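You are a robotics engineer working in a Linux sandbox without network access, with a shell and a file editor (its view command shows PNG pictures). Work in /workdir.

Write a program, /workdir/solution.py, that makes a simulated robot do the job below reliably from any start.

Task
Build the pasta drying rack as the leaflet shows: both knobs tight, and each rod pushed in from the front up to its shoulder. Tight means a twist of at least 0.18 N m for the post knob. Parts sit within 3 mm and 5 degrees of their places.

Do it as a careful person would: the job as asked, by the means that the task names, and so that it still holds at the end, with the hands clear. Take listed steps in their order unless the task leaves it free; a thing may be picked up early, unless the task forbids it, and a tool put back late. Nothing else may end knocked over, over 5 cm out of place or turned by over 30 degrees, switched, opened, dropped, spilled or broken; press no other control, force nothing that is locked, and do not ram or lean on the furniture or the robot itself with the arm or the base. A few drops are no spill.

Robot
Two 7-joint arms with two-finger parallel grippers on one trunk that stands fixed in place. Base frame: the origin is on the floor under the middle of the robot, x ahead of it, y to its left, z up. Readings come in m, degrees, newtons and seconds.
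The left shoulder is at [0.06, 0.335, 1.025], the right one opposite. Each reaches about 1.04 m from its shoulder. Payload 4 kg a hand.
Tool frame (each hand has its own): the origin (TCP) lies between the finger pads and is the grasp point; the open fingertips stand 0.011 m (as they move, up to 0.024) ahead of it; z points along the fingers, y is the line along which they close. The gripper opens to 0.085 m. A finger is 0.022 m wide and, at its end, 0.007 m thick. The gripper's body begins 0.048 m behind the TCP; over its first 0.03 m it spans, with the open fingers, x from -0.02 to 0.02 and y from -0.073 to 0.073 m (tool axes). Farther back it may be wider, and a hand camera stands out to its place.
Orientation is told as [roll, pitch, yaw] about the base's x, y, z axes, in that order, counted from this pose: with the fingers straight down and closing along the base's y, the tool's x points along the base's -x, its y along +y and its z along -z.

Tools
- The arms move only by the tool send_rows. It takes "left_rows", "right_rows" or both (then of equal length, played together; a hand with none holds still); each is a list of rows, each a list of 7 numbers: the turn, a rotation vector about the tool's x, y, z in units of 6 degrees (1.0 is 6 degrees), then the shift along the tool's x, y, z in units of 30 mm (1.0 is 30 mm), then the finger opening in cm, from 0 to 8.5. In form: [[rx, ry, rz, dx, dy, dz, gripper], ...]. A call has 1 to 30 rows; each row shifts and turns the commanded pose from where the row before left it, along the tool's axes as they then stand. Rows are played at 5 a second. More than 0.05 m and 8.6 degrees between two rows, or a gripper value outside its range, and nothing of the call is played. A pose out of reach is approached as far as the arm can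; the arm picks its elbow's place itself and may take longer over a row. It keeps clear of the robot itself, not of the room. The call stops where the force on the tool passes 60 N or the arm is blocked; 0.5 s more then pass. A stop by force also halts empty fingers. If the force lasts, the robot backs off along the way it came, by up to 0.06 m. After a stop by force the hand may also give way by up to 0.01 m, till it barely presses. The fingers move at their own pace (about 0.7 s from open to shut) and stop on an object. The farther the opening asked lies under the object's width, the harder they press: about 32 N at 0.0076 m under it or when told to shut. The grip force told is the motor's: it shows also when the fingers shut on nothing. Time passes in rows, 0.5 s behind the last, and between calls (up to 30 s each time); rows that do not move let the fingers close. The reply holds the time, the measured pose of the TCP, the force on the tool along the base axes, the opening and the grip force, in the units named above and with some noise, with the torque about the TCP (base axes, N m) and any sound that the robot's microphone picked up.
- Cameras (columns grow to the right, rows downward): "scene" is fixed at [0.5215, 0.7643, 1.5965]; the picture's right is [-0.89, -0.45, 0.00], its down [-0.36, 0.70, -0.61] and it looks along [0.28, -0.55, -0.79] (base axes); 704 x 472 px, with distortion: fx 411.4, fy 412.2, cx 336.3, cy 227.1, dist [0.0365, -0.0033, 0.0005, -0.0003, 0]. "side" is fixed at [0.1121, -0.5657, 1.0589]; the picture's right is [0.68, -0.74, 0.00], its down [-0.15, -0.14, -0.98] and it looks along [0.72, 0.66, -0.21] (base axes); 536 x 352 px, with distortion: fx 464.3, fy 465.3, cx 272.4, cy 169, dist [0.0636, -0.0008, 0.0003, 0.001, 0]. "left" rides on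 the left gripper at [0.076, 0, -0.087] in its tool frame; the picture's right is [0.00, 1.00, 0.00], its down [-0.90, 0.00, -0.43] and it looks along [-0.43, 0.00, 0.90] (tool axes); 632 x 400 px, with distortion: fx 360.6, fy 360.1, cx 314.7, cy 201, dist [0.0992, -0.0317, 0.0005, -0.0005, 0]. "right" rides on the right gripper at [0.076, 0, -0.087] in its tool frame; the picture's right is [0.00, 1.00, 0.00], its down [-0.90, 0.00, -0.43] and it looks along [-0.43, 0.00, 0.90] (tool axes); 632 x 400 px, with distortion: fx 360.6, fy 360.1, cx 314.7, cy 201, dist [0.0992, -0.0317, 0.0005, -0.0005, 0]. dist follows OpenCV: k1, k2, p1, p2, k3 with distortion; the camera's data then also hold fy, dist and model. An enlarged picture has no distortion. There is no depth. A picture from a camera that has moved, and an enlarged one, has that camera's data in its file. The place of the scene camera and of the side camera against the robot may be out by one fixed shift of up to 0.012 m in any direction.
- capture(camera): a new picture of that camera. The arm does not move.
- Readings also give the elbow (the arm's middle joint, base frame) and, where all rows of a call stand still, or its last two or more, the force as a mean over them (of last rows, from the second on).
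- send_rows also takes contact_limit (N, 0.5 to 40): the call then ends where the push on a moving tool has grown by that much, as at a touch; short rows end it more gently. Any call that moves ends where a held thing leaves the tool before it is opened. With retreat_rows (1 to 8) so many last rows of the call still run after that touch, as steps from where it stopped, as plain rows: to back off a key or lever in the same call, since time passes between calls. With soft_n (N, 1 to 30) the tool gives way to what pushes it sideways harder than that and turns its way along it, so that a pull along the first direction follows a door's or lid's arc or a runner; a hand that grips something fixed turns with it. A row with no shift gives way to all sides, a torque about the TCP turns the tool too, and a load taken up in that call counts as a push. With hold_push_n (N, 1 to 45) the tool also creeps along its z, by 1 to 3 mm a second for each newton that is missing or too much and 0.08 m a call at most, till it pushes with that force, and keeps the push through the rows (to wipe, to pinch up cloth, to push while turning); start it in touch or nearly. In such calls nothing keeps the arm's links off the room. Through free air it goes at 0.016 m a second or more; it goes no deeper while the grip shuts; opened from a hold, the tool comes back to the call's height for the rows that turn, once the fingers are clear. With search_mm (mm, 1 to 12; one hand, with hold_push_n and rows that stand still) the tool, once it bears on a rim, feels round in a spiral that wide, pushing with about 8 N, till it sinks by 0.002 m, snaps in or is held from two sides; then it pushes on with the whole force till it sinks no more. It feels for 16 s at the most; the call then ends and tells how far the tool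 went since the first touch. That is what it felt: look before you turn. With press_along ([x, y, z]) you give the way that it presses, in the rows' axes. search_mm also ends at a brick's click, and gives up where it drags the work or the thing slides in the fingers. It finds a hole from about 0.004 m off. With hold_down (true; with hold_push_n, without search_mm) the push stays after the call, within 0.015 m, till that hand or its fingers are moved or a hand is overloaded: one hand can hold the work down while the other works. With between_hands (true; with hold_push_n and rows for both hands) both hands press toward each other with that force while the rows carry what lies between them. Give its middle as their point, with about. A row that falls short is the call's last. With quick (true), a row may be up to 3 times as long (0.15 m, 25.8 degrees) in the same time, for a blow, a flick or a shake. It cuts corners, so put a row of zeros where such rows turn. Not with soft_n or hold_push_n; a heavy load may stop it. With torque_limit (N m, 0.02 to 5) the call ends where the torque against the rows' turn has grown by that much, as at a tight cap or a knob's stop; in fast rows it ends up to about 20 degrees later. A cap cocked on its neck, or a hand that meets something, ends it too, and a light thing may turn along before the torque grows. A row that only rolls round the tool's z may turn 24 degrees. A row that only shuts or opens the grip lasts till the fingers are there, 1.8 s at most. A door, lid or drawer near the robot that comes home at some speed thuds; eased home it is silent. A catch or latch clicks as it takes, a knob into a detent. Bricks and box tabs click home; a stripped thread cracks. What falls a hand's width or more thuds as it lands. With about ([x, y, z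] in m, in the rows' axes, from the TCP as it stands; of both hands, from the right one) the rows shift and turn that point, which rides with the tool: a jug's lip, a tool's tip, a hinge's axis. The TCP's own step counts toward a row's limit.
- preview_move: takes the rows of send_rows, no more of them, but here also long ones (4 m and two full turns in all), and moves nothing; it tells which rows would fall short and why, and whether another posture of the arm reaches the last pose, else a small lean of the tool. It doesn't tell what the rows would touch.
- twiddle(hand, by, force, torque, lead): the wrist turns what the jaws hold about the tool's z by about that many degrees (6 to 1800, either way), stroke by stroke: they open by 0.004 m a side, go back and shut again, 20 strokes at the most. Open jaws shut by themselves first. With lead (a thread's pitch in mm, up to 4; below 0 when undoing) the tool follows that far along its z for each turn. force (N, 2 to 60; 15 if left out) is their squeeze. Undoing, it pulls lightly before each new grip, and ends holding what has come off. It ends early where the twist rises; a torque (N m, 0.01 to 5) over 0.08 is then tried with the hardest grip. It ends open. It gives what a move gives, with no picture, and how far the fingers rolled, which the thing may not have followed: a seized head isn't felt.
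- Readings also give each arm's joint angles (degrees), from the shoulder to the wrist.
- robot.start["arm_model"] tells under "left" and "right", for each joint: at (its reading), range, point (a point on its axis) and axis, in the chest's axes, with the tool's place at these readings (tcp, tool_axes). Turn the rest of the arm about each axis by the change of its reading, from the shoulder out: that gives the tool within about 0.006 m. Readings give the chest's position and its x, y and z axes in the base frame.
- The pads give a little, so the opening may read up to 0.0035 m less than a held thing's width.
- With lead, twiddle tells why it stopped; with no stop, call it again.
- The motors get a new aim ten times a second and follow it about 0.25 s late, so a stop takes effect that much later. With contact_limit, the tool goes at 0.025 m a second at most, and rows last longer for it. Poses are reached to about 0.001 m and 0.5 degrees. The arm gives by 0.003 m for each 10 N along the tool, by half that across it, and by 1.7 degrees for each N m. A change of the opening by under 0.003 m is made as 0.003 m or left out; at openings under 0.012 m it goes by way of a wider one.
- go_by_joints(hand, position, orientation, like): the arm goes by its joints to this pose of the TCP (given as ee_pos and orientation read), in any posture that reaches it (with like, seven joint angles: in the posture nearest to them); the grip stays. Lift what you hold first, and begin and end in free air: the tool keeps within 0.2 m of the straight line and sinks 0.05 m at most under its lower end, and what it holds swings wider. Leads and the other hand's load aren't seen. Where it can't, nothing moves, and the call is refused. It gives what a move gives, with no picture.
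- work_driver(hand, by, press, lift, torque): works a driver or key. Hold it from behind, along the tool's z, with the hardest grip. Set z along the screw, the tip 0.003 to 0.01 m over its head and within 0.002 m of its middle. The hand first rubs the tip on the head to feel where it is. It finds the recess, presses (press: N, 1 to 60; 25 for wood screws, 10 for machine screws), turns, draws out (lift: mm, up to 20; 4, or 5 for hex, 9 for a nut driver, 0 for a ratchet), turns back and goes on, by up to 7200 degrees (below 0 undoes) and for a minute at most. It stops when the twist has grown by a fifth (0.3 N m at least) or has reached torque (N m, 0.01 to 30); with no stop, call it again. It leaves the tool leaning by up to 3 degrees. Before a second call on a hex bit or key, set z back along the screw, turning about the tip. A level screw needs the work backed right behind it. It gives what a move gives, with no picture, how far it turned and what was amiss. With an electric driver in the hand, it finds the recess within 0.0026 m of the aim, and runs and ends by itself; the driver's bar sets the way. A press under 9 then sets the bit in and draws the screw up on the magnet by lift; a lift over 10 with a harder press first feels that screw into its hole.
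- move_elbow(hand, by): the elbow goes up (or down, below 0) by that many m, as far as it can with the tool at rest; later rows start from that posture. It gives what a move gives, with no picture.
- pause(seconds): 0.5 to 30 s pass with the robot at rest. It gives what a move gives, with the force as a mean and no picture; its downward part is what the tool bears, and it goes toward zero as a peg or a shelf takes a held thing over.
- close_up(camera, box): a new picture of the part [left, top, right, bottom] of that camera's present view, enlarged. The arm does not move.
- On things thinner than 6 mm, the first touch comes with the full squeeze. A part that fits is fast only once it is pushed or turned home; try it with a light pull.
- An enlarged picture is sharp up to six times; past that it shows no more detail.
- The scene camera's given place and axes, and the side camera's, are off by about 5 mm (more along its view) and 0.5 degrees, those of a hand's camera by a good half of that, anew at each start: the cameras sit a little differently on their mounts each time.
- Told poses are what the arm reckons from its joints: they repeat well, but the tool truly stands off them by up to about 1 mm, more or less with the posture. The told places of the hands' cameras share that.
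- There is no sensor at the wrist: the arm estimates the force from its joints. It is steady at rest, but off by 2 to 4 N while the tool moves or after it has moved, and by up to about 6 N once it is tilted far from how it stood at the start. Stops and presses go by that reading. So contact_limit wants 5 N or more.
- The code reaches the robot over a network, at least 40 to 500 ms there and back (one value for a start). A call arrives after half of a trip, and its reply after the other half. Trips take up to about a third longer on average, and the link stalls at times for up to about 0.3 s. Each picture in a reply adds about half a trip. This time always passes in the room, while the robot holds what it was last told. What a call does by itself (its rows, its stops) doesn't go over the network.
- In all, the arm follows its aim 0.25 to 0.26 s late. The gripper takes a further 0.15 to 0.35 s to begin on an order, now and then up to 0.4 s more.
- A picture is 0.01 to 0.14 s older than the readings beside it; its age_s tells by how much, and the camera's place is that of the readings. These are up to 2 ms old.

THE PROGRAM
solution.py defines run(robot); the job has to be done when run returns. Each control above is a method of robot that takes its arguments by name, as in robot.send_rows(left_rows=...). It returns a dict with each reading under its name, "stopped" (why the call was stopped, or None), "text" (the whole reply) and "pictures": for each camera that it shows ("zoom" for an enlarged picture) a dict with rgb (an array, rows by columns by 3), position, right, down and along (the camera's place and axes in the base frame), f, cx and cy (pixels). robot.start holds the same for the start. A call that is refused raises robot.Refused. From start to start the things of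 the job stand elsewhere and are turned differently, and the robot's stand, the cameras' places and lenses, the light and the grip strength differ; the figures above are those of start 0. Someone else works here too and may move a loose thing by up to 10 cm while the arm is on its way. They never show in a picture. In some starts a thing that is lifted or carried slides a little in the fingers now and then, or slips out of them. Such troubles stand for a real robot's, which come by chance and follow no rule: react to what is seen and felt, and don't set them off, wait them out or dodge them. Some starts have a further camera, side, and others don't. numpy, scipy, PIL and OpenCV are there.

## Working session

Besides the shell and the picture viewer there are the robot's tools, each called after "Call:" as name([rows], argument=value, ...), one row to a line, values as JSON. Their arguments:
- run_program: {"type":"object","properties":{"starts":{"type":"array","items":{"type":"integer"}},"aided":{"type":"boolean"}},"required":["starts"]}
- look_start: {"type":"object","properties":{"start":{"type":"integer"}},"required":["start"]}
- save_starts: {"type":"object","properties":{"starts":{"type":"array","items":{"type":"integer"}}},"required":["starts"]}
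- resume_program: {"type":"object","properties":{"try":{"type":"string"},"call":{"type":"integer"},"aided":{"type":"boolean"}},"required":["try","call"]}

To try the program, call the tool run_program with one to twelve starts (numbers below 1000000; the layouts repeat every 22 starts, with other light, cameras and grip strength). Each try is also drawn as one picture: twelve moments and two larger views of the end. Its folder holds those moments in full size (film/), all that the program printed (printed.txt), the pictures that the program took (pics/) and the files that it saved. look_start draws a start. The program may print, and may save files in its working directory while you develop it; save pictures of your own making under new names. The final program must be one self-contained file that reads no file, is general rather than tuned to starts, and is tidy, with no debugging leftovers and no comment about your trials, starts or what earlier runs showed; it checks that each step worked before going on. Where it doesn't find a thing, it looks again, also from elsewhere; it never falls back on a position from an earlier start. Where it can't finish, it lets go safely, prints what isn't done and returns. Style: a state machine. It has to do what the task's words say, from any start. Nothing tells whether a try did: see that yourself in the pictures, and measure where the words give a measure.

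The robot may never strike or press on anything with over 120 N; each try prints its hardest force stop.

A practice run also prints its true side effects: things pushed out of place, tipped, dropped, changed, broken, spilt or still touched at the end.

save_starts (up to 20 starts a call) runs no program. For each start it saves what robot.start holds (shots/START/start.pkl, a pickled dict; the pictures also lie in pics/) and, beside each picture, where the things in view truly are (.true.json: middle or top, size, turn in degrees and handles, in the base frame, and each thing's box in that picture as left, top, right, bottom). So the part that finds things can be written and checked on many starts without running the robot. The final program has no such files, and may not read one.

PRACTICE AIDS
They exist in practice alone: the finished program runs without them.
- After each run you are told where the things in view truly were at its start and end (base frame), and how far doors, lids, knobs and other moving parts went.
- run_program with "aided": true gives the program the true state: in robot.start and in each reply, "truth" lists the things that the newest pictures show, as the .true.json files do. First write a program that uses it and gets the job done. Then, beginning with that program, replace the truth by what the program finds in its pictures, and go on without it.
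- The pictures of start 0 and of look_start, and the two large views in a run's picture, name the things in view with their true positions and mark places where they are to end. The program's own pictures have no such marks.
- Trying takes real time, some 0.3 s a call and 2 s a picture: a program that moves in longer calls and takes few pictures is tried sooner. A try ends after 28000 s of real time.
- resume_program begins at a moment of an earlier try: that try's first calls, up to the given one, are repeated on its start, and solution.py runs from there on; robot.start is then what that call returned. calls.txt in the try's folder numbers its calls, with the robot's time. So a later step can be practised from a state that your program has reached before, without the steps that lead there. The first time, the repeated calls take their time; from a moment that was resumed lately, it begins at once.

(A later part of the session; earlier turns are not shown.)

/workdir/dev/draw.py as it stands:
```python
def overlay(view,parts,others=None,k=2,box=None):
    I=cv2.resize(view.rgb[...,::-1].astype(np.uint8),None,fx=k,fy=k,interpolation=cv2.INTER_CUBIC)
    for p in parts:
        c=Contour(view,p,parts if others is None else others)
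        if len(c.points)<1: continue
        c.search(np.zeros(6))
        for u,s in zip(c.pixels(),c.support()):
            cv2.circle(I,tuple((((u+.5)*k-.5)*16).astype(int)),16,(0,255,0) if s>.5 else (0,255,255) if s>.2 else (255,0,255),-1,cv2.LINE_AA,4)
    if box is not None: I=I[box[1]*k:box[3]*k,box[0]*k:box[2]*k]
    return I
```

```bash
        if not arm.creep(path[-1], (0, 0, 0)) and apart(arm.tool, path[-1])[0] > 3 * MM:
            arm.slide(path[0])
            raise Trouble(f"the fingers met something beside the {part.shape.name}")
        arm.fingers(0.0)
        if abs(arm.gap - grasp.width + MM) > 3 * MM:
            arm.fingers(grasp.opening)
            arm.slide(path[0])
            raise Trouble(f"the fingers did not get the {part.shape.name}")
        part.pose = arm.tool @ inv(grasp.tool)
        arm.hold(part)
        self.arm, self.grasp = arm, grasp

    def hand_over(self):
        giver, part, endings = self.arm, self.arm.load, {}
        spots = np.array(list(itertools.product(np.arange(0.5, 0.8, 0.05), (-0.05, 0.05, 0.15), (0.15, 0.34))))
        spots = spots[self.table.read(self.table.inside, spots) > 0.06]
        frames = np.array([pose(spot + self.table.height * Z) @ turn(Z, heading) @ stance @ symmetry
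                           for spot in spots for heading in (60, 90, 120)
                           for stance in part.shape.stances for symmetry in part.shape.symmetries])
        tools = frames @ inv(giver.grip)
        paths = np.stack([tools, backed(tools, 50 * MM)], axis=1)
        for way in itertools.islice(giver.ways(paths, giver.body(), 3 * frames[:, 2, 3], [part], 30 * MM), 60):
            part.pose = frames[way.index]
            take = self.best_take(part, self.seat, [giver.other], giver.linkage.balls(
                way.postures, hand_balls(self.grasp.opening)), endings)
            part.pose = giver.tool @ giver.grip
            if take:
                giver.other.park()
                giver.begin(way)
                take.arm.fingers(take.grasp.opening)
                take.arm.begin(take.way)
                self.measure_load([arm.picture() for arm in self.arms])
                opening = self.grasp.opening
                self.close_on(part, take, part.pose @ inv(frames[way.index]) @ take.way.path)
                giver.let_go(opening)
                giver.slide(backed(giver.aim, 50 * MM))
                giver.park()
                return True
        return False

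    def put_down(self, seat=None):
        """Lays the held part on a free spot of the table; with a seat, so that it can be taken for that one."""
        arm, part, table, endings = self.arm, self.arm.load, self.table, {}
        shape = part.shape
        frames = np.array([pose((x, y, table.height)) @ turn(Z, heading) @ stance
                           for x in np.arange(0.45, 0.85, 0.04) for y in np.arange(-0.5, 0.6, 0.05)
                           for heading in range(0, 360, 30) for stance in shape.stances[:2]])
        centres = shape.balls[:, :3] @ np.swapaxes(frames[:, :3, :3], 1, 2) + frames[:, None, :3, 3]
        gaps = np.min([other.distance(centres) for other in table.parts if other is not part]
                      + [table.read(table.room, centres), table.read(table.inside, centres) + 0.07], axis=(0, 2))
        frames = frames[(gaps > 0.045) & (table.read(table.inside, centres.mean(axis=1)) > 0.06)]
        for frame in sorted(frames, key=lambda frame: norm(carry(frame, shape.middle) - part.middle * (0.8, 0.8, 1))):
            tools = frame @ shape.symmetries @ inv(arm.grip)
            paths = np.stack([pose(up * MM * Z) @ tools for up in (70, 20, 2)], axis=1)
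            way = arm.best_way(paths, hand_balls(self.grasp.opening), 4 * np.abs(tools[:, 2, 1]), [part])
            part.pose = frame
            serves = way and way.cost < 3 and (seat is None or self.best_take(part, seat, endings=endings))
            part.pose = arm.tool @ arm.grip
            if serves:
                arm.begin(way)
                arm.feel(pose(-3 * MM * Z) @ way.path[-1], limit=6)
                arm.let_go(self.grasp.opening)
                part.pose = frame
                arm.slide(way.path[0])
                return
        raise Trouble(f"there is no spot to lay the {shape.name} down")

    def screw(self, degrees):
        """Turns the knob between the fingers by about that much. Tells whether it has become tight.

        The studs are too far off for an upright hand, so the leaning hand swings round the stud, stroke by
        stroke. The pads slide on the knob at about twice the twist asked for, which spares the thread.
        """
        arm, seat, knob = self.arm, self.seat, self.seat.part
        arc = seat.ARCS[self.way.index // len(KNOB.symmetries)]
        start, axis, left = arm.aim, knob.pose[:3, 3], max(seat.errors(knob)[0], 0)
        first_posture, firm = arm.posture, 0
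        for _ in range(int(np.ceil(degrees / arc))):
            sink = min(left, THREAD_LEAD * arc / 360)
            stroke = [pose(-share * sink * Z) @ turn(Z, -share * arc, axis) @ start
                      for share in np.linspace(0, 1, int(np.ceil(arc / 7.5)) + 1)]
            arm.fingers(0.0)
            if abs(arm.gap - self.grasp.width) > 3 * MM:
                break
            went = arm.slide(*stroke[1:])
            left, start = left - sink, pose(-sink * Z) @ start
            firm = firm + 1 if went and left < 0.8 * MM and self.resists(axis) else 0
            arm.fingers(self.grasp.opening)
            if firm == 2 or not went or not arm.slide(*stroke[-2:0:-1], start):
                break
            if np.abs(arm.posture - first_posture).max() > 45:
                break
        arm.fingers(self.grasp.opening)
        knob.pose = seat.short_of(seat.place(), left)
        return firm == 2

    def resists(self, axis):
        """Whether the knob at once puts up more than the twist asked for, several times in a row."""
        arm, rest = self.arm, self.arm.aim
        for _ in range(3):
            arm.fingers(self.grasp.opening)
            arm.slide(rest)
            arm.fingers(0.0)
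            if arm.slide(turn(Z, -3.5, axis) @ rest, degrees=0.5, torque_limit=0.22):
                return False
        return True


def run(robot):
    Job(robot).run()
E
cat > dev/trace.py <<'E'
# ---- development tracing (not part of the final program)
import time as _time, pickle as _pickle, traceback as _tb
np.set_printoptions(precision=1,suppress=True,linewidth=200)
_log=open('log.txt','w');_J=[None];_N=[0]
def print(*a): 
    import builtins; builtins.print(*a,file=_log,flush=True)
def _now(): return _J[0].arms[0].readings['time_s']
def _wrap(cls,name,before=None,after=None):
    f=getattr(cls,name)
    def g(self,*a,**k):
        if before: before(self,*a,**k)
        r=f(self,*a,**k)
        if after: after(self,r,*a,**k)
        return r
    g.__name__=name;setattr(cls,name,g)
class _P(_pickle.Pickler):
    def persistent_id(s,o):
        if isinstance(o,Shape): return o.name
        if _J[0] and o is _J[0].arms[0].robot: return 'robot'
        if isinstance(o,type) and globals().get(o.__name__) is o and o.__name__!='Rotation': return 'class '+o.__name__
def _dump(o,f):
    with open(f,'wb') as h: _P(h).dump(o)
_S=[0]
def _state(name):
    def b(self):
        _J[0]=self;_S[0]+=1;print(f'[{_now():.0f}s cpu {_time.process_time():.0f}] #{_S[0]} == {name} {self.seat.name if self.seat else ""}')
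        for k in ('pictures','truth'): self.arms[0].readings.pop(k,None)
        t=self.table;big=t.inside,t.room
        if t.room is not None and not os.path.exists('maps.pkl'): _pickle.dump([x.astype('f2') for x in big],open('maps.pkl','wb'))
        t.inside=t.room=None
        try:_dump((name,self),f's{_S[0]}.pkl')
        except Exception as e: print('no dump',e)
        t.inside,t.room=big
    _wrap(Job,name,b)
import os
for _n in 'survey pick bring regrasp line_up insert verify tighten recover finish turn_rack inspect push_home'.split():
    if hasattr(Job,_n): _state(_n)
def _called(self,r,control,**k):
    ex=[l for l in r['text'].split('\n') if l and not l.startswith(('left_','right_','chest','time_s','left joints','right joints'))]
    if ex and control!='capture' and 'torque_limit' not in k: print('    !',self.name,control,[e[:170] for e in ex],r.get(self.name+'_ft_force'))
    if control=='go_by_joints':
        d=np.array(r[self.name+'_joint angles'])-k['like']
        if np.abs(d).max()>15: print('    posture off',self.name,np.array(k['like']).round(),d.round())
    if control=='capture': _N[0]+=1
_wrap(Arm,'call',after=_called)
def _pic(self,v): v.n=_N[0]
_wrap(Arm,'picture',after=_pic)
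_wrap(Arm,'begin',lambda s,w:print('    begin',s.name,f'cost {w.cost:.2f} idx {w.index}',w.postures[0].round(),w.path[0][:3,3]*1000))
_wrap(Job,'close_on',lambda s,p,t,path:print('    take',t.arm.name,f'cost {t.cost:.2f} at',t.grasp.tool[:3,3]*1000,'z',t.grasp.tool[:3,2].round(2)*10,'open',round(t.grasp.opening*1000)),lambda s,r,p,t,path:print('    gap',t.arm.gap,t.arm.readings[t.arm.name+'_grasp_force']))
_wrap(Job,'glance',after=lambda s,r:print('    glance',np.array(r)*(1000,1000,1)))
_wrap(Job,'resists',after=lambda s,r,*a:print('    resists',r))
_wrap(Job,'screw',after=lambda s,r,*a:print('    screwed',a,r,s.arm.posture))
_wrap(Seat,'is_home',after=lambda s,r,p:print('    home',s.name,r,np.array(s.errors(p))*(1000,1000,1)))
_fit=fit;_F=[0]
def fit(views,leeways,others,mounts=False):
    b={p:p.pose for p in leeways};nud=[v.nudge for v in views];r=_fit(views,leeways,others,mounts)
    import sys
    if sys._getframe(1).f_code.co_name not in('candidates',):
        _F[0]+=1
        def d(p):
            six=difference(p.pose,b[p]);return f'{p.shape.name} {r[p]:.2f} {(p.middle-carry(b[p],p.shape.middle))*1000} {np.degrees(six[3:])}' if len(leeways)<4 else f'{p.shape.name} {r[p]:.2f}/{norm(six[:3])*1000:.1f}'
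        print(f'    fit{_F[0]}',' | '.join(d(p) for p in leeways))
        if len(views)<=4:
            ims=[overlay(v,list(leeways),others,k=1) for v in views];cv2.imwrite(f'fit{_F[0]}.jpg',np.hstack(ims))
            _dump(([(dict(rgb=v.rgb.astype('u1'),f=v.focal[0],fy=v.focal[1],cx=v.centre[0],cy=v.centre[1],dist=v.distortion,position=v.told[:3,3],right=v.told[:3,0],down=v.told[:3,1],along=v.told[:3,2]),v.arm.mount,v.arm.table_tint,v.arm_range.astype('f2')) for v in views],leeways,b,list(others)),f'fit{_F[0]}.pkl')
    return r
_run=run
def run(robot):
    try: _run(robot)
    except Exception: print(_tb.format_exc());raise
E
cat > build.sh <<'E'
#!/bin/bash
# build.sh [dev]
cd /workdir
python3 - "$@" <<'P'
import glob,sys
parts=[open(f).read().rstrip('\n') for f in sorted(glob.glob('src/[a-z]_*.py'))]
if 'dev' in sys.argv: parts+=[open(f).read() for f in ('dev/draw.py','dev/trace.py')]
open('solution.py','w').write('\n\n\n'.join(parts)+'\n')
P
python3 -c "compile(open('solution.py').read(),'s','exec')" && wc -l solution.py
E
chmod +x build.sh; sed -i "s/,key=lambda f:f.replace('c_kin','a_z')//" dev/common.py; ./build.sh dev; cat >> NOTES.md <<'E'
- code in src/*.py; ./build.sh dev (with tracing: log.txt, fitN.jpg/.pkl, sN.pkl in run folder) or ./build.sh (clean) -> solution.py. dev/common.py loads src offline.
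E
df -h /workdir | tail -1
```

```text
1637 solution.py
/dev/vda        252G  1.9G   80G   3% /
```

Call:
run_program(starts=[8])

```text
start 8: the program ran to its end; ended at 491 s after 271 calls; force stops 0; side effects: none; picture: runs/020_start8/film.png
truly, at the start (base frame, m): pasta rack foot middle [0.67, -0.011, 0.755], turned -95.0 degrees; rack post middle [0.622, 0.309, 0.752], turned -84.0 degrees; rack post middle [0.559, 0.384, 0.752], turned -93.0 degrees; cross beam middle [0.612, 0.251, 0.754], turned 0.0 degrees; drying rod middle [0.524, -0.234, 0.764], turned -90.0 degrees; drying rod middle [0.525, -0.27, 0.764], turned -90.0 degrees; drying rod middle [0.525, -0.306, 0.764], turned -90.0 degrees; drying rod middle [0.525, -0.342, 0.764], turned -90.0 degrees; drying rod middle [0.525, -0.378, 0.764], turned -90.0 degrees; drying rod middle [0.594, -0.526, 0.747], turned 140.0 degrees; post knob middle [0.549, 0.13, 0.757], turned -117.0 degrees; post knob middle [0.51, 0.029, 0.757], turned 5.0 degrees; rod rest middle [0.52, -0.323, 0.752], turned -90.0 degrees; leaflet middle [0.921, 0.059, 0.873], turned -99.0 degrees
truly, at the end (base frame, m): pasta rack foot middle [0.67, -0.011, 0.755], turned -95.0 degrees; rack post middle [0.658, -0.15, 0.874], turned 173.0 degrees; rack post middle [0.682, 0.128, 0.874], turned 175.0 degrees; cross beam middle [0.67, -0.012, 0.992], turned 85.0 degrees; drying rod middle [0.524, -0.234, 0.764], turned -90.0 degrees; drying rod middle [0.525, -0.27, 0.764], turned -90.0 degrees; drying rod middle [0.525, -0.306, 0.764], turned -90.0 degrees; drying rod middle [0.525, -0.342, 0.764], turned -90.0 degrees; drying rod middle [0.525, -0.378, 0.764], turned -90.0 degrees;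 drying rod middle [0.594, -0.526, 0.747], turned 140.0 degrees; post knob middle [0.549, 0.13, 0.757], turned -117.0 degrees; post knob middle [0.51, 0.029, 0.757], turned 5.0 degrees; rod rest middle [0.52, -0.323, 0.752], turned -90.0 degrees
```

```bash
cd /workdir; cut -c1-200 $(ls -d runs/* | tail -1)/log.txt | head -90
```

```text
[0s cpu 0] #1 == survey 
    fit1 foot 0.94/2.1 | rod rest 0.75/2.5 | beam 0.80/2.9 | post 0.90/2.4 | post 0.89/2.0 | knob 0.84/3.4 | knob 0.79/3.7 | rod 0.90/3.3 | rod 0.90/3.1 | rod 0.89/3.3 | rod 0.90/3.1 | rod 0.91/3.2 | 
    fit2 foot 0.94/0.3 | rod rest 0.75/0.3 | beam 0.80/0.3 | post 0.90/0.3 | post 0.89/0.4 | knob 0.84/0.3 | knob 0.79/0.3 | rod 0.90/0.3 | rod 0.90/0.4 | rod 0.90/0.3 | rod 0.90/0.4 | rod 0.91/0.3 | 
[105s cpu 24] #2 == pick right post
    begin left cost 0.12 idx 0 [ -3.  62. -11.  44.   6.  93. -11.] [629.8 311.5 843.2]
    fit3 beam 0.41/0.5 | post 0.94/0.8 | post 0.87/0.9 | knob 0.75/1.0
    take left cost 0.61 at [ 16.7   0.  111.1] z [-9.4  0.  -3.4] open 40
    gap 0.0239 24.9
[125s cpu 24] #3 == bring right post
    begin left cost 0.47 idx 1 [  0.  70. -43.  54. -37.  54. 101.] [ 663.3 -133.8  945.6]
[134s cpu 24] #4 == line_up right post
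    fit4 post 0.91 [-0.3  0.  -0.2] [0.2 0.2 0.8] | foot 0.88 [ 0.4  0.1 -0.6] [-0.  -0.2 -0. ]
[157s cpu 26] #5 == insert right post
[165s cpu 26] #6 == verify right post
    fit5 post 0.90 [-1.8 -0.6 -0.3] [ 0.  -1.  -1.1] | foot 0.93 [ 0.1 -0.4 -0.1] [-0.  -0.1  0. ]
    home right post True [0.3 0.9 0.9]
[165s cpu 26] #7 == pick left post
    begin left cost 0.03 idx 0 [-10.  53. -12.  65.  11.  82.   0.] [565.5 385.2 842.5]
    fit6 beam 0.87 [ 0.4 -0.   0.3] [-0.2 -0.   0.1] | post 0.94 [ 0.2 -0.7  0.9] [ 0.  -0.1 -0. ]
    take left cost 0.52 at [ 16.7   0.  111.1] z [-9.4  0.  -3.4] open 40
    gap 0.0239 25.3
[184s cpu 26] #8 == bring left post
    begin left cost 0.47 idx 1 [-20.  69. -32.  52. -39.  80. 111.] [687.4 144.9 945. ]
[193s cpu 26] #9 == line_up left post
    fit7 post 0.90 [0.5 0.5 1. ] [-0.1 -0.2 -0.4] | foot 0.93 [-0.2 -0.1  0. ] [-0.2 -0.3 -0.1]
[205s cpu 27] #10 == insert left post
[213s cpu 27] #11 == verify left post
    fit8 post 0.92 [-0.9 -0.6 -0.5] [ 0.2 -0.5 -0.2] | foot 0.97 [-0.2 -0.2  0.1] [ 0.  -0.1 -0. ]
    home left post True [0.  0.4 0.5]
[213s cpu 27] #12 == pick beam
    begin right cost 0.41 idx 0 [ 61.  65.  -0.  51.  52.  51. -91.] [599.9 250.4 842.4]
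    fit9 beam 0.96 [-2.  -1.1  1.4] [-0.  -0.1  0. ]
    take right cost 0.98 at [ 12.9   0.  -12.9] z [-7.1  0.   7.1] open 46
    gap 0.0299 24.4
[241s cpu 27] #13 == bring beam
    begin right cost 0.47 idx 0 [ -2.  44. -27.  56. -26.  68.  77.] [ 669.2  -23.8 1067.9]
[255s cpu 28] #14 == line_up beam
    fit10 beam 0.84 [ 0.5  2.3 -2.3] [-0.2  0.  -0.1] | post 0.86 [0.2 0.2 0.2] [-0.1  0.   0.3] | post 0.80 [ 0.2  1.1 -0.1] [ 0.1 -0.3  3.5]
[279s cpu 29] #15 == insert beam
    fit11 beam 0.97 [-0.1  0.4  0.4] [ 0.1 -0.1  0. ] | post 0.82 [ 0.1  0.  -0.3] [ 0.1  0.  -0.4] | post 0.84 [ 0.5  0.6 -0.3] [-0.1  0.2  0.1]
    glance [29.2  0.7  0.2]
    ! right send_rows ["stopped in row 5 (right hand): the force on the tool changed by as much as was asked; the commanded pose now lies on the row's line, as far along as the tool got"] [-1.5, -1.1,
[289s cpu 29] #16 == verify beam
    fit12 beam 0.95 [-0.2  0.2  0.1] [3.8 0.5 0. ] | post 0.86 [-0.  -0.1 -0.4] [ 0.1 -0.  -0.8] | post 0.83 [ 0.4  0.3 -0.3] [0.  0.2 0. ]
    home beam False [18.9  0.5  4.1]
beam: it is not home
[289s cpu 30] #17 == recover beam
    fit13 rod rest 0.75/0.3 | knob 0.90/1.0 | knob 0.84/0.6 | rod 0.90/0.3 | rod 0.90/0.2 | rod 0.90/0.4 | rod 0.89/0.3 | rod 0.92/0.3 | rod 0.87/0.3
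[326s cpu 32] #18 == verify beam
    fit14 beam 0.00 [0. 0. 0.] [0. 0. 0.] | post 0.77 [-0.6  0.2 -0. ] [-0.  -0.  -0.3] | post 0.56 [-0.6 -0.3 -0. ] [-0.   0.1  0.2]
beam: the beam is not seen where it should be
[326s cpu 32] #19 == recover beam
    fit15 rod rest 0.75/0.3 | knob 0.90/0.1 | knob 0.85/0.3 | rod 0.90/0.2 | rod 0.92/0.3 | rod 0.89/0.2 | rod 0.89/0.2 | rod 0.90/0.2 | rod 0.90/0.2
[352s cpu 34] #20 == verify beam
    fit16 beam 0.00 [0. 0. 0.] [0. 0. 0.] | post 0.79 [-0.6  0.2 -0. ] [-0.  -0.  -0.1] | post 0.61 [-0.6 -0.2 -0. ] [-0.   0.1 -0. ]
beam: the beam is not seen where it should be
[352s cpu 34] #21 == recover beam
    fit17 rod rest 0.76/0.1 | knob 0.89/0.2 | knob 0.86/0.2 | rod 0.90/0.3 | rod 0.91/0.1 | rod 0.89/0.4 | rod 0.90/0.2 | rod 0.90/0.2 | rod 0.88/0.2
[377s cpu 36] #22 == verify beam
    fit18 beam 0.00 [0. 0. 0.] [0. 0. 0.] | post 0.77 [-0.5  0.2 -0. ] [-0.  -0.  -0.3] | post 0.62 [-0.6 -0.2  0. ] [-0.1  0.1 -0. ]
beam: the beam is not seen where it should be
[377s cpu 36] #23 == recover beam
    fit19 rod rest 0.75/0.1 | knob 0.90/0.2 | knob 0.85/0.1 | rod 0.90/0.2 | rod 0.91/0.2 | rod 0.90/0.2 | rod 0.90/0.3 | rod 0.89/0.2 | rod 0.88/0.1
[403s cpu 38] #24 == verify beam
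    fit20 beam 0.00 [0. 0. 0.] [0. 0. 0.] | post 0.77 [-0.4  0.2 -0. ] [-0.  -0.  -0.2] | post 0.66 [-0.7 -0.2 -0. ] [-0.   0.1 -0.2]
beam: the beam is not seen where it should be
[403s cpu 38] #25 == recover beam
    fit21 rod rest 0.75/0.3 | knob 0.90/0.2 | knob 0.86/0.1 | rod 0.89/0.2 | rod 0.90/0.3 | rod 0.90/0.3 | rod 0.90/0.2 | rod 0.90/0.2 | rod 0.89/0.1
[429s cpu 40] #26 == verify beam
    fit22 beam 0.00 [0. 0. 0.] [0. 0. 0.] | post 0.79 [-0.5  0.3 -0. ] [ 0.   0.  -0.6] | post 0.55 [-0.7 -0.3 -0. ] [-0.   0.   0.2]
beam: the beam is not seen where it should be
[429s cpu 40] #27 == recover beam
    fit23 rod rest 0.74/0.1 | knob 0.90/0.1 | knob 0.86/0.1 | rod 0.90/0.2 | rod 0.91/0.1 | rod 0.90/0.2 | rod 0.90/0.1 | rod 0.90/0.2 | rod 0.88/0.0
[457s cpu 42] #28 == verify beam
    fit24 beam 0.00 [0. 0. 0.] [0. 0. 0.] | post 0.77 [-0.3  0.1 -0. ] [-0.  -0.  -0.1] | post 0.61 [-0.8 -0.3 -0. ] [-0.   0.   0.1]
beam: the beam is not seen where it should be
[457s cpu 42] #29 == recover beam
    fit25 rod rest 0.75/0.2 | knob 0.90/0.2 | knob 0.84/0.2 | rod 0.90/0.1 | rod 0.92/0.0 | rod 0.90/0.2 | rod 0.89/0.1 | rod 0.91/0.1 | rod 0.90/0.1
[484s cpu 44] #30 == verify beam
    fit26 beam 0.00 [0. 0. 0.] [0. 0. 0.] | post 0.79 [-0.6  0.2 -0. ] [-0. -0.  0.] | post 0.65 [-0.7 -0.2 -0. ] [-0.   0.1 -0.3]
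beam: the beam is not seen where it should be
[484s cpu 45] #31 == finish beam
Not done: beam, right knob, left knob, rod 1, rod 2, rod 3, rod 4, rod 5, rod 6
```

```bash
cd /workdir && ls && wc -l src/*.py dev/*.py && cat build.sh
```

```text
build.sh
cam0.py
dev
dump.py
lib0.py
log.txt
m.py
map.py
pics
runs
sheet.py
shots
solution.py
src
start0
truth_all.pkl
v
   73 src/a_base.py
  104 src/b_kin.py
  173 src/c_shapes.py
  273 src/d_vision.py
   99 src/e_table.py
  276 src/f_motion.py
  157 src/g_seats.py
  382 src/h_job.py
   21 dev/collect.py
   19 dev/common.py
   10 dev/draw.py
   13 dev/t2.py
   15 dev/t_kin.py
   27 dev/t_vis.py
   70 dev/trace.py
 1712 total
#!/bin/bash
# build.sh [dev]
cd /workdir
python3 - "$@" <<'P'
import glob,sys
parts=[open(f).read().rstrip('\n') for f in sorted(glob.glob('src/[a-z]_*.py'))]
if 'dev' in sys.argv: parts+=[open(f).read() for f in ('dev/draw.py','dev/trace.py')]
open('solution.py','w').write('\n\n\n'.join(parts)+'\n')
P
python3 -c "compile(open('solution.py').read(),'s','exec')" && wc -l solution.py
```

```bash
cd /workdir && cat src/a_base.py src/b_kin.py src/c_shapes.py
```

```text
"""Builds the pasta drying rack as its leaflet shows: posts, beam, knobs, rods.

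Things are found in the pictures of the two hand cameras, by colour and outline.
One hand carries a part to its place, the other one watches, and the part goes in
once the pictures show it in line. The state machine is the class Job at the end.
"""
import heapq
import itertools
from collections import namedtuple

import cv2
import numpy as np
from numpy.linalg import inv, norm
from scipy import ndimage
from scipy.spatial.transform import Rotation

MM = 0.001
X, Y, Z = np.eye(3)


class Trouble(Exception):
    """A step did not go as it should have."""


# ---------------------------------------------------------------- poses (4 x 4 matrices)

def pose(position=(0, 0, 0), axes=np.eye(3)):
    result = np.eye(4)
    result[:3, :3], result[:3, 3] = axes, position
    return result


def turn(axis, degrees, about=(0, 0, 0)):
    axes = Rotation.from_rotvec(np.multiply(axis, degrees), degrees=True).as_matrix()
    return pose(about - axes @ about, axes)


def small_move(six):
    """The pose for a shift and a rotation vector."""
    return pose(six[:3], Rotation.from_rotvec(six[3:]).as_matrix())


def carry(frame, points):
    return np.asarray(points) @ frame[:3, :3].T + frame[:3, 3]


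def unit(vectors):
    return vectors / np.maximum(norm(vectors, axis=-1, keepdims=True), 1e-12)


def dot(a, b):
    return np.sum(a * b, axis=-1)


def difference(new, old):
    """Shift and rotation vector, along the base axes, that lead from one pose to another."""
    return np.r_[new[:3, 3] - old[:3, 3], Rotation.from_matrix(new[:3, :3] @ old[:3, :3].T).as_rotvec()]


def moved(frame, six):
    """The inverse of difference."""
    return pose(frame[:3, 3] + six[:3], Rotation.from_rotvec(six[3:]).as_matrix() @ frame[:3, :3])


def apart(a, b):
    """Distance and angle in degrees between two poses."""
    six = difference(a, b)
    return norm(six[:3]), np.degrees(norm(six[3:]))


def leaning(position, heading, lean):
    """A tool pose, camera on top, whose fingers lean out of the vertical toward a heading."""
    return pose(position) @ turn(Z, heading) @ turn(Y, -lean) @ turn(X, 180)
# ---------------------------------------------------------------- the shape of an arm

WIDE_OPEN = 85 * MM
CAMERA = pose((76 * MM, 0, -87 * MM)) @ turn(Y, -25.5) @ turn(Z, 90)


def fingertip(opening):
    """How far the fingertips stand ahead of the grasp point."""
    return np.interp(opening / MM, (0, 20, 40, 60, 85), (24, 23.7, 22, 18.5, 11)) * MM


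def hand_balls(opening):
    """Balls (x, y, z, radius) in the tool frame that stand for a hand."""
    half, tip = opening / MM / 2, fingertip(opening) / MM
    finger = [(x, half + y, tip - back, 0) for x in (-11, 0, 11) for back in (0, 9, 19, 28, 38)
              for y in (0, 13 if back else 8)]
    finger += [(0, half + 10, tip - 50, 13), (0, half + 22, tip - 52, 13)]
    finger += [(0, y, z, 20) for y in (14, 42 + half / 3) for z in (-64, -84)] + [(56, 22, -153, 30)]
    trunk = [(0, 0, -108, 38), (0, 0, -140, 40), (-40, 0, -102, 24), (82, 0, -100, 22), (55, 0, -108, 18),
             (0, 0, -180, 40), (0, 0, -220, 40), (0, 0, -260, 44), (0, 0, -310, 56)]
    return np.vstack([finger, np.multiply(finger, (1, -1, 1, 1)), trunk]) * MM


def rotations(axis, radians):
    """Many rotations about the y axis (1) or the z axis (2)."""
    i, j = (axis + 1) % 3, (axis + 2) % 3
    result = np.zeros(np.shape(radians) + (3, 3))
    result[..., axis, axis] = 1
    result[..., i, i] = result[..., j, j] = np.cos(radians)
    result[..., j, i] = np.sin(radians)
    result[..., i, j] = -result[..., j, i]
    return result


class Linkage:
    """An arm taken as a ball shoulder, an elbow and a ball wrist. A posture is seven joint angles."""

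    SWIVELS = np.radians(np.arange(-40, 81, 10))

    def __init__(self, model, chest):
        points = carry(chest, model["point"] + [model["tcp"]])
        self.shoulder = points[1]
        self.lengths = norm(np.diff(points[1::2], axis=0), axis=1)
        self.side = np.sign(self.shoulder[1])
        self.signs = np.array([-self.side, 1, self.side, 1, self.side, 1, self.side])
        self.limits = np.array(model["range"]).T

    def forward(self, postures):
        """Tool poses and elbows for postures."""
        angles = np.radians(np.asarray(postures) * self.signs)
        axes, points = np.eye(3), [self.shoulder]
        for k, length in enumerate(self.lengths):
            axes = axes @ rotations(2, angles[..., 2 * k]) @ rotations(1, angles[..., 2 * k + 1])
            points.append(points[-1] + length * axes[..., 2])
        tools = np.zeros(angles.shape[:-1] + (4, 4))
        tools[..., :3, :3] = axes @ rotations(2, angles[..., 6] + np.pi)
        tools[..., :3, 3], tools[..., 3, 3] = points[-1], 1
        return tools, points[1]

    def postures(self, tools):
        """For each tool pose one posture per elbow swivel and wrist flip; out of reach, the elbow is straight."""
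        tools = np.asarray(tools)[..., None, :, :]
        upper, fore, hand = self.lengths
        wrist = tools[..., :3, 3] - hand * tools[..., :3, 2] - self.shoulder
        span = np.clip(norm(wrist, axis=-1), 0.15, upper + fore - 1e-9)
        bend = np.arccos((span ** 2 - upper ** 2 - fore ** 2) / (2 * upper * fore))
        spread = np.arctan2(fore * np.sin(bend), upper + fore * np.cos(bend))[..., None]
        line = unit(wrist)
        above = unit(Z - line[..., 2:] * line)
        swivel = self.SWIVELS[:, None]
        elbow = np.cos(spread) * line + np.sin(spread) * (
            np.cos(swivel) * above + np.sin(swivel) * self.side * np.cross(above, line))
        a1, a2 = np.arctan2(elbow[..., 1], elbow[..., 0]), np.arccos(elbow[..., 2])
        axes = rotations(2, a1) @ rotations(1, a2)
        a3 = np.arctan2(dot(axes[..., 1], line), dot(axes[..., 0], line))
        a4 = np.broadcast_to(bend, a3.shape)
        rest = np.swapaxes(axes @ rotations(2, a3) @ rotations(1, a4), -1, -2) @ tools[..., :3, :3]
        a6 = np.arccos(np.clip(rest[..., 2, 2], -1, 1))
        flips = [np.stack([a1, a2, a3, a4, np.arctan2(s * rest[..., 1, 2], s * rest[..., 0, 2]), s * a6,
                           np.arctan2(-s * rest[..., 2, 1], s * rest[..., 2, 0])], axis=-1) for s in (1, -1)]
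        return np.degrees(np.concatenate(flips, axis=-2)) * self.signs

    def strain(self, postures):
        """How awkward postures are: about 0 at ease, infinite at a joint's end or at full stretch."""
        room = np.minimum(postures - self.limits[0], self.limits[1] - postures)
        room[..., 3] = np.minimum(room[..., 3], (postures[..., 3] - 12) * 0.8)
        tight = np.sum(np.clip(1 - room / 28, 0, 1) ** 2, axis=-1) * 3
        twisted = np.sum(((postures[..., 0::2] + (0, 10, 0, 0)) / (150, 110, 200, 300)) ** 2, axis=-1)
        straight_wrist = np.clip(1 - np.abs(postures[..., 5]) / 25, 0, 1) * 0.4
        return np.where(room.min(axis=-1) > 6, tight + twisted + straight_wrist, np.inf)

    def follow(self, paths):
        """Postures at the poses of each path, and the strain of following it with one swivel and flip."""
        postures = self.postures(paths)
        leaps = np.abs(np.diff(postures, axis=-3)).max(axis=(-1, -3), initial=0)
        return postures, np.where(leaps < 50, self.strain(postures).max(axis=-2) + (leaps / 70) ** 2, np.inf)

    def balls(self, postures, in_tool):
        """The given balls of the tool frame and those of the links, in the base frame, for each posture."""
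        tools, elbows = self.forward(np.atleast_2d(postures))
        wrists = tools[:, :3, 3] - self.lengths[2] * tools[:, :3, 2]
        links = [elbows + share * (wrists - elbows) for share in (0, 0.2, 0.4, 0.6, 0.8)]
        centres = in_tool[:, :3] @ np.swapaxes(tools[:, :3, :3], 1, 2) + tools[:, None, :3, 3]
        return np.concatenate([centres, np.stack(links, axis=1)], axis=1), np.r_[in_tool[:, 3], 0.07, [0.055] * 4]
# ---------------------------------------------------------------- the parts (sizes in mm)

class Solid:
    """A convex piece of a part: a cross-section drawn along z, scaled at each level."""

    def __init__(self, colour, section, levels, centre=(0, 0), bevel=0.0):
        rings = np.array([np.c_[section * scale + centre, np.full(len(section), z)] for z, scale in levels]) * MM
        following = np.roll(rings, -1, axis=1)
        sides = unit(np.cross(following[:-1] - rings[:-1], rings[1:] - rings[:-1]))
        cap = np.broadcast_to(Z, sides[:1].shape)
        faces = np.concatenate([-cap, sides, cap])
        edges = np.concatenate([np.stack(group, axis=2).reshape(-1, 4, 3) for group in (
            (rings, following, faces[:-1], faces[1:]), (rings[:-1], rings[1:], sides, np.roll(sides, 1, axis=1)))])
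        counts = np.ceil(norm(edges[:, 1] - edges[:, 0], axis=1) / (4 * MM)).astype(int)
        shares = np.concatenate([(np.arange(n) + 0.5) / n for n in counts])[:, None]
        edges = np.repeat(edges, counts, axis=0)
        self.colour, self.bevel, self.corners = colour, bevel * MM, rings.reshape(-1, 3)
        self.edge_points = edges[:, 0] + shares * (edges[:, 1] - edges[:, 0])
        self.edge_ways, self.edge_faces = unit(edges[:, 1] - edges[:, 0]), edges[:, 2:]
        self.normals = np.vstack([sides.reshape(-1, 3), Z, -Z])
        self.offsets = (self.normals @ self.corners.T).max(axis=1)
        self.half = np.ptp(self.corners, axis=0) / 2
        self.middle = self.corners.min(axis=0) + self.half
        self.roundness = self.half[0] if len(section) > 4 else 0.0

    def outline(self, eye):
        """Points of the outline seen from eye, with its direction and its outward normal there."""
        sight = self.edge_points - eye
        on = np.prod(dot(self.edge_faces, sight[:, None]), axis=1) < 0
        corner = self.edge_faces[on].sum(axis=1)
        outward = unit(np.cross(self.edge_ways[on], sight[on]))
        outward *= np.sign(dot(outward, corner))[:, None]
        return self.edge_points[on] + self.bevel * (outward - corner), self.edge_ways[on], outward

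    def entry(self, eye, points):
        """Where the rays from eye enter the solid, as a share of the way to the points; infinite for a miss."""
        result = np.full(len(points), np.inf)
        rays = points - eye
        close = norm(np.cross(unit(rays), self.middle - eye), axis=1) < norm(self.half)
        rates = rays[close] @ self.normals.T + 1e-12
        shares = (self.offsets - self.normals @ eye) / rates
        first, last = np.where(rates < 0, shares, 0).max(axis=1), np.where(rates > 0, shares, np.inf).min(axis=1)
        result[close] = np.where(first < last, first, np.inf)
        return result


class Hole:
    """The rim of a round or square hole in a face."""

    colour = "hole"

    def __init__(self, middle, face, size, square=False):
        across = np.roll(face, 1)
        angles = (np.arange(16) // 4 * 4 if square else np.arange(16))[:, None] * np.pi / 8
        self.face = face
        self.outward = np.cos(angles) * across + np.sin(angles) * np.cross(face, across)
        self.ways = np.cross(face, self.outward)
        along = (np.arange(16) % 4 - 1.5)[:, None] * 0.4 * square
        self.points = (middle + size / 2 * (self.outward + along * self.ways)) * MM

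    def outline(self, eye):
        on = unit(eye - self.points) @ self.face > 0.4
        return self.points[on], self.ways[on], self.outward[on]


def block(colour, x, y, low, high, **more):
    return Solid(colour, np.array([(x, y), (-x, y), (-x, -y), (x, -y)]) / 2, [(low, 1), (high, 1)], **more)


def turned(colour, *levels):
    """A round solid from pairs of z and diameter."""
    angles = np.arange(24) * np.pi / 12
    return Solid(colour, np.c_[np.cos(angles), np.sin(angles)] / 2, levels)


# tool is the tool's pose in the part's frame; a grasp that is not final only serves to move the part.
Grasp = namedtuple("Grasp", "tool width opening cost final")


def grasp_across(width, gape, at, slant, bite, cost=0.0, spin=0, flipped=False, final=True):
    """A grasp across a part's z axis. The fingers slant toward +z and reach bite beyond the axis."""
    depth = fingertip(width * MM) - (bite - 11 * abs(np.sin(np.radians(slant)))) / np.cos(np.radians(slant)) * MM
    tool = turn(Z, spin) @ pose(at * MM * Z) @ turn(Y, slant - 90) @ pose(-depth * Z) @ turn(Z, 180 * flipped)
    return Grasp(tool, width * MM, (width + gape) * MM, cost, final)


class Shape:
    """A kind of part. Its stances are the poses in which it can lie on a level top."""

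    def __init__(self, name, count, solids, stances, symmetries, holes=(), grasps=()):
        self.name, self.count, self.solids, self.holes, self.grasps = name, count, solids, list(holes), grasps
        self.symmetries = np.array(symmetries)
        self.corners = np.vstack([solid.corners for solid in solids])
        self.middle = (self.corners.min(axis=0) + self.corners.max(axis=0)) / 2
        self.stances = []
        for stance in stances:
            stance = stance @ pose(-self.middle)
            self.stances.append(pose(-carry(stance, self.corners)[:, 2].min() * Z) @ stance)
        self.balls = np.array([np.r_[solid.middle + share * (solid.half[2] - solid.half[0] / 2) * Z, solid.half[0]]
                               for solid in solids for share in np.linspace(-1, 1, int(solid.half[2] / 0.01) + 2)])


def spins(count):
    return [turn(Z, 360 * k / count) for k in range(count)]


UPRIGHT = np.eye(4)
LYING = turn(Y, 90) @ turn(Z, 180)
POST_SPOTS = (140, -140)
ROD_SPOTS = (100, 60, 20, -20, -60, -100)
TENON, POST_HEIGHT, STUD, BEAM_HEIGHT, BEAM_WIDTH, KNOB_HEAD, ROD_THIN, ROD_THICK = 22, 190, 39, 28, 30, 25.5, 130, 100
THREAD_LEAD = 1.25 * MM

FOOT = Shape("foot", 1, [block("marble", 120, 340, -30, 0)], [UPRIGHT], spins(2),
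             holes=[Hole(y * Y, Z, 17, square=True) for y in POST_SPOTS])
REST = Shape("rod rest", 1,
             [block("walnut", 140, 210, 0, 10)] + [block("walnut", 12, 210, 10, 25, centre=(x, 0)) for x in (60, -60)],
             [UPRIGHT], spins(2))
POST = Shape("post", 2,
             [block("beech", 24, 24, 0, POST_HEIGHT, bevel=0.8), block("beech", 16, 16, -TENON, 0),
              turned("steel", (POST_HEIGHT, 8), (POST_HEIGHT + STUD, 8))],
             [LYING], spins(4),
             grasps=[grasp_across(24, gape, at, slant, 9, abs(at - 105) / 100 + abs(slant + 20) / 50 + 4 / gape)
                     for gape in (16, 8) for at in (75, 105, 135) for slant in (-35, -20, -10, 0, 25)])
BEAM = Shape("beam", 1, [block("oak", BEAM_HEIGHT, BEAM_WIDTH, -160, 160)],
             [LYING, LYING @ turn(Z, 90)], [UPRIGHT] + [turn(axis, 180) for axis in (X, Y, Z)],
             holes=[Hole(s * BEAM_HEIGHT / 2 * X + z * Z, s * X, 9.4) for s in (1, -1) for z in POST_SPOTS]
             + [Hole(s * BEAM_WIDTH / 2 * Y + z * Z, s * Y, 10.4) for s in (1, -1) for z in ROD_SPOTS],
             grasps=[grasp_across(width, 16, at, slant, 11, abs(at) / 50 + abs(slant) / 100, spin)
                     for width, spin in ((BEAM_WIDTH, 0), (BEAM_HEIGHT, 90))
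                     for at in (0, -55, 55) for slant in (-45, -25, 0, 25, 45)])
KNOB = Shape("knob", 2,
             [turned("red", (15.7, 21.7), (21, 30), (30, 30), (35, 17)), turned("red", (0, 21.7), (15.7, 21.7))],
             [UPRIGHT, LYING, turn(X, 180)], spins(24),
             grasps=[grasp_across(29.3, gape, KNOB_HEAD, slant, bite, abs(slant + 35) / 50 + 4 / gape + 8 / bite)
                     for gape in (18, 9) for slant in (-60, -45, -35, -27, 0, 45) for bite in (19, 12)])
ROD = Shape("rod", 6,
            [turned("beech", (0, 10), (ROD_THIN - 8, 10), (ROD_THIN, 6)), turned("beech", (-75, 14), (0, 14)),
             turned("green", (-ROD_THICK, 14), (-75, 14))],
            [LYING], spins(24),
            grasps=[grasp_across(14, gape, at, slant, bite, abs(at + 22) / 80 + abs(slant - 15) / 60 + 3 / gape
                                 + 4 / bite + flipped / 4, flipped=flipped)
                    for gape in (13, 7) for at in (-22, -75) for slant in (-20, 0, 20, 40) for bite in (10, 5)
                    for flipped in (False, True)]
            + [grasp_across(10, 9, at, slant, 5, 2 + at / 100, flipped=flipped, final=False)
               for at in (20, 50, 80, 110) for slant in (-20, 0, 20) for flipped in (False, True)])
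SHAPES = (FOOT, REST, BEAM, POST, KNOB, ROD)


class Part:
    """One thing of the job, and where it is believed to be."""

    def __init__(self, shape, frame):
        self.shape, self.pose = shape, frame
        self.fitted = False

    @property
    def middle(self):
        return carry(self.pose, self.shape.middle)

    def like(self, other):
        """Of the poses that look the same as the present one, that nearest to another pose."""
        return min(self.pose @ self.shape.symmetries, key=lambda frame: norm(frame - other))

    def distance(self, points):
        """How far points are from the part; 0 or less inside it."""
        local = carry(inv(self.pose), points)
        result = np.inf
        for solid in self.shape.solids:
            beyond = np.abs(local - solid.middle) - solid.half
            sideways = norm(np.maximum(beyond[..., :2] + solid.roundness, 0), axis=-1) - solid.roundness
            result = np.minimum(result, np.hypot(np.maximum(sideways, 0), np.maximum(beyond[..., 2], 0)))
        return result
```

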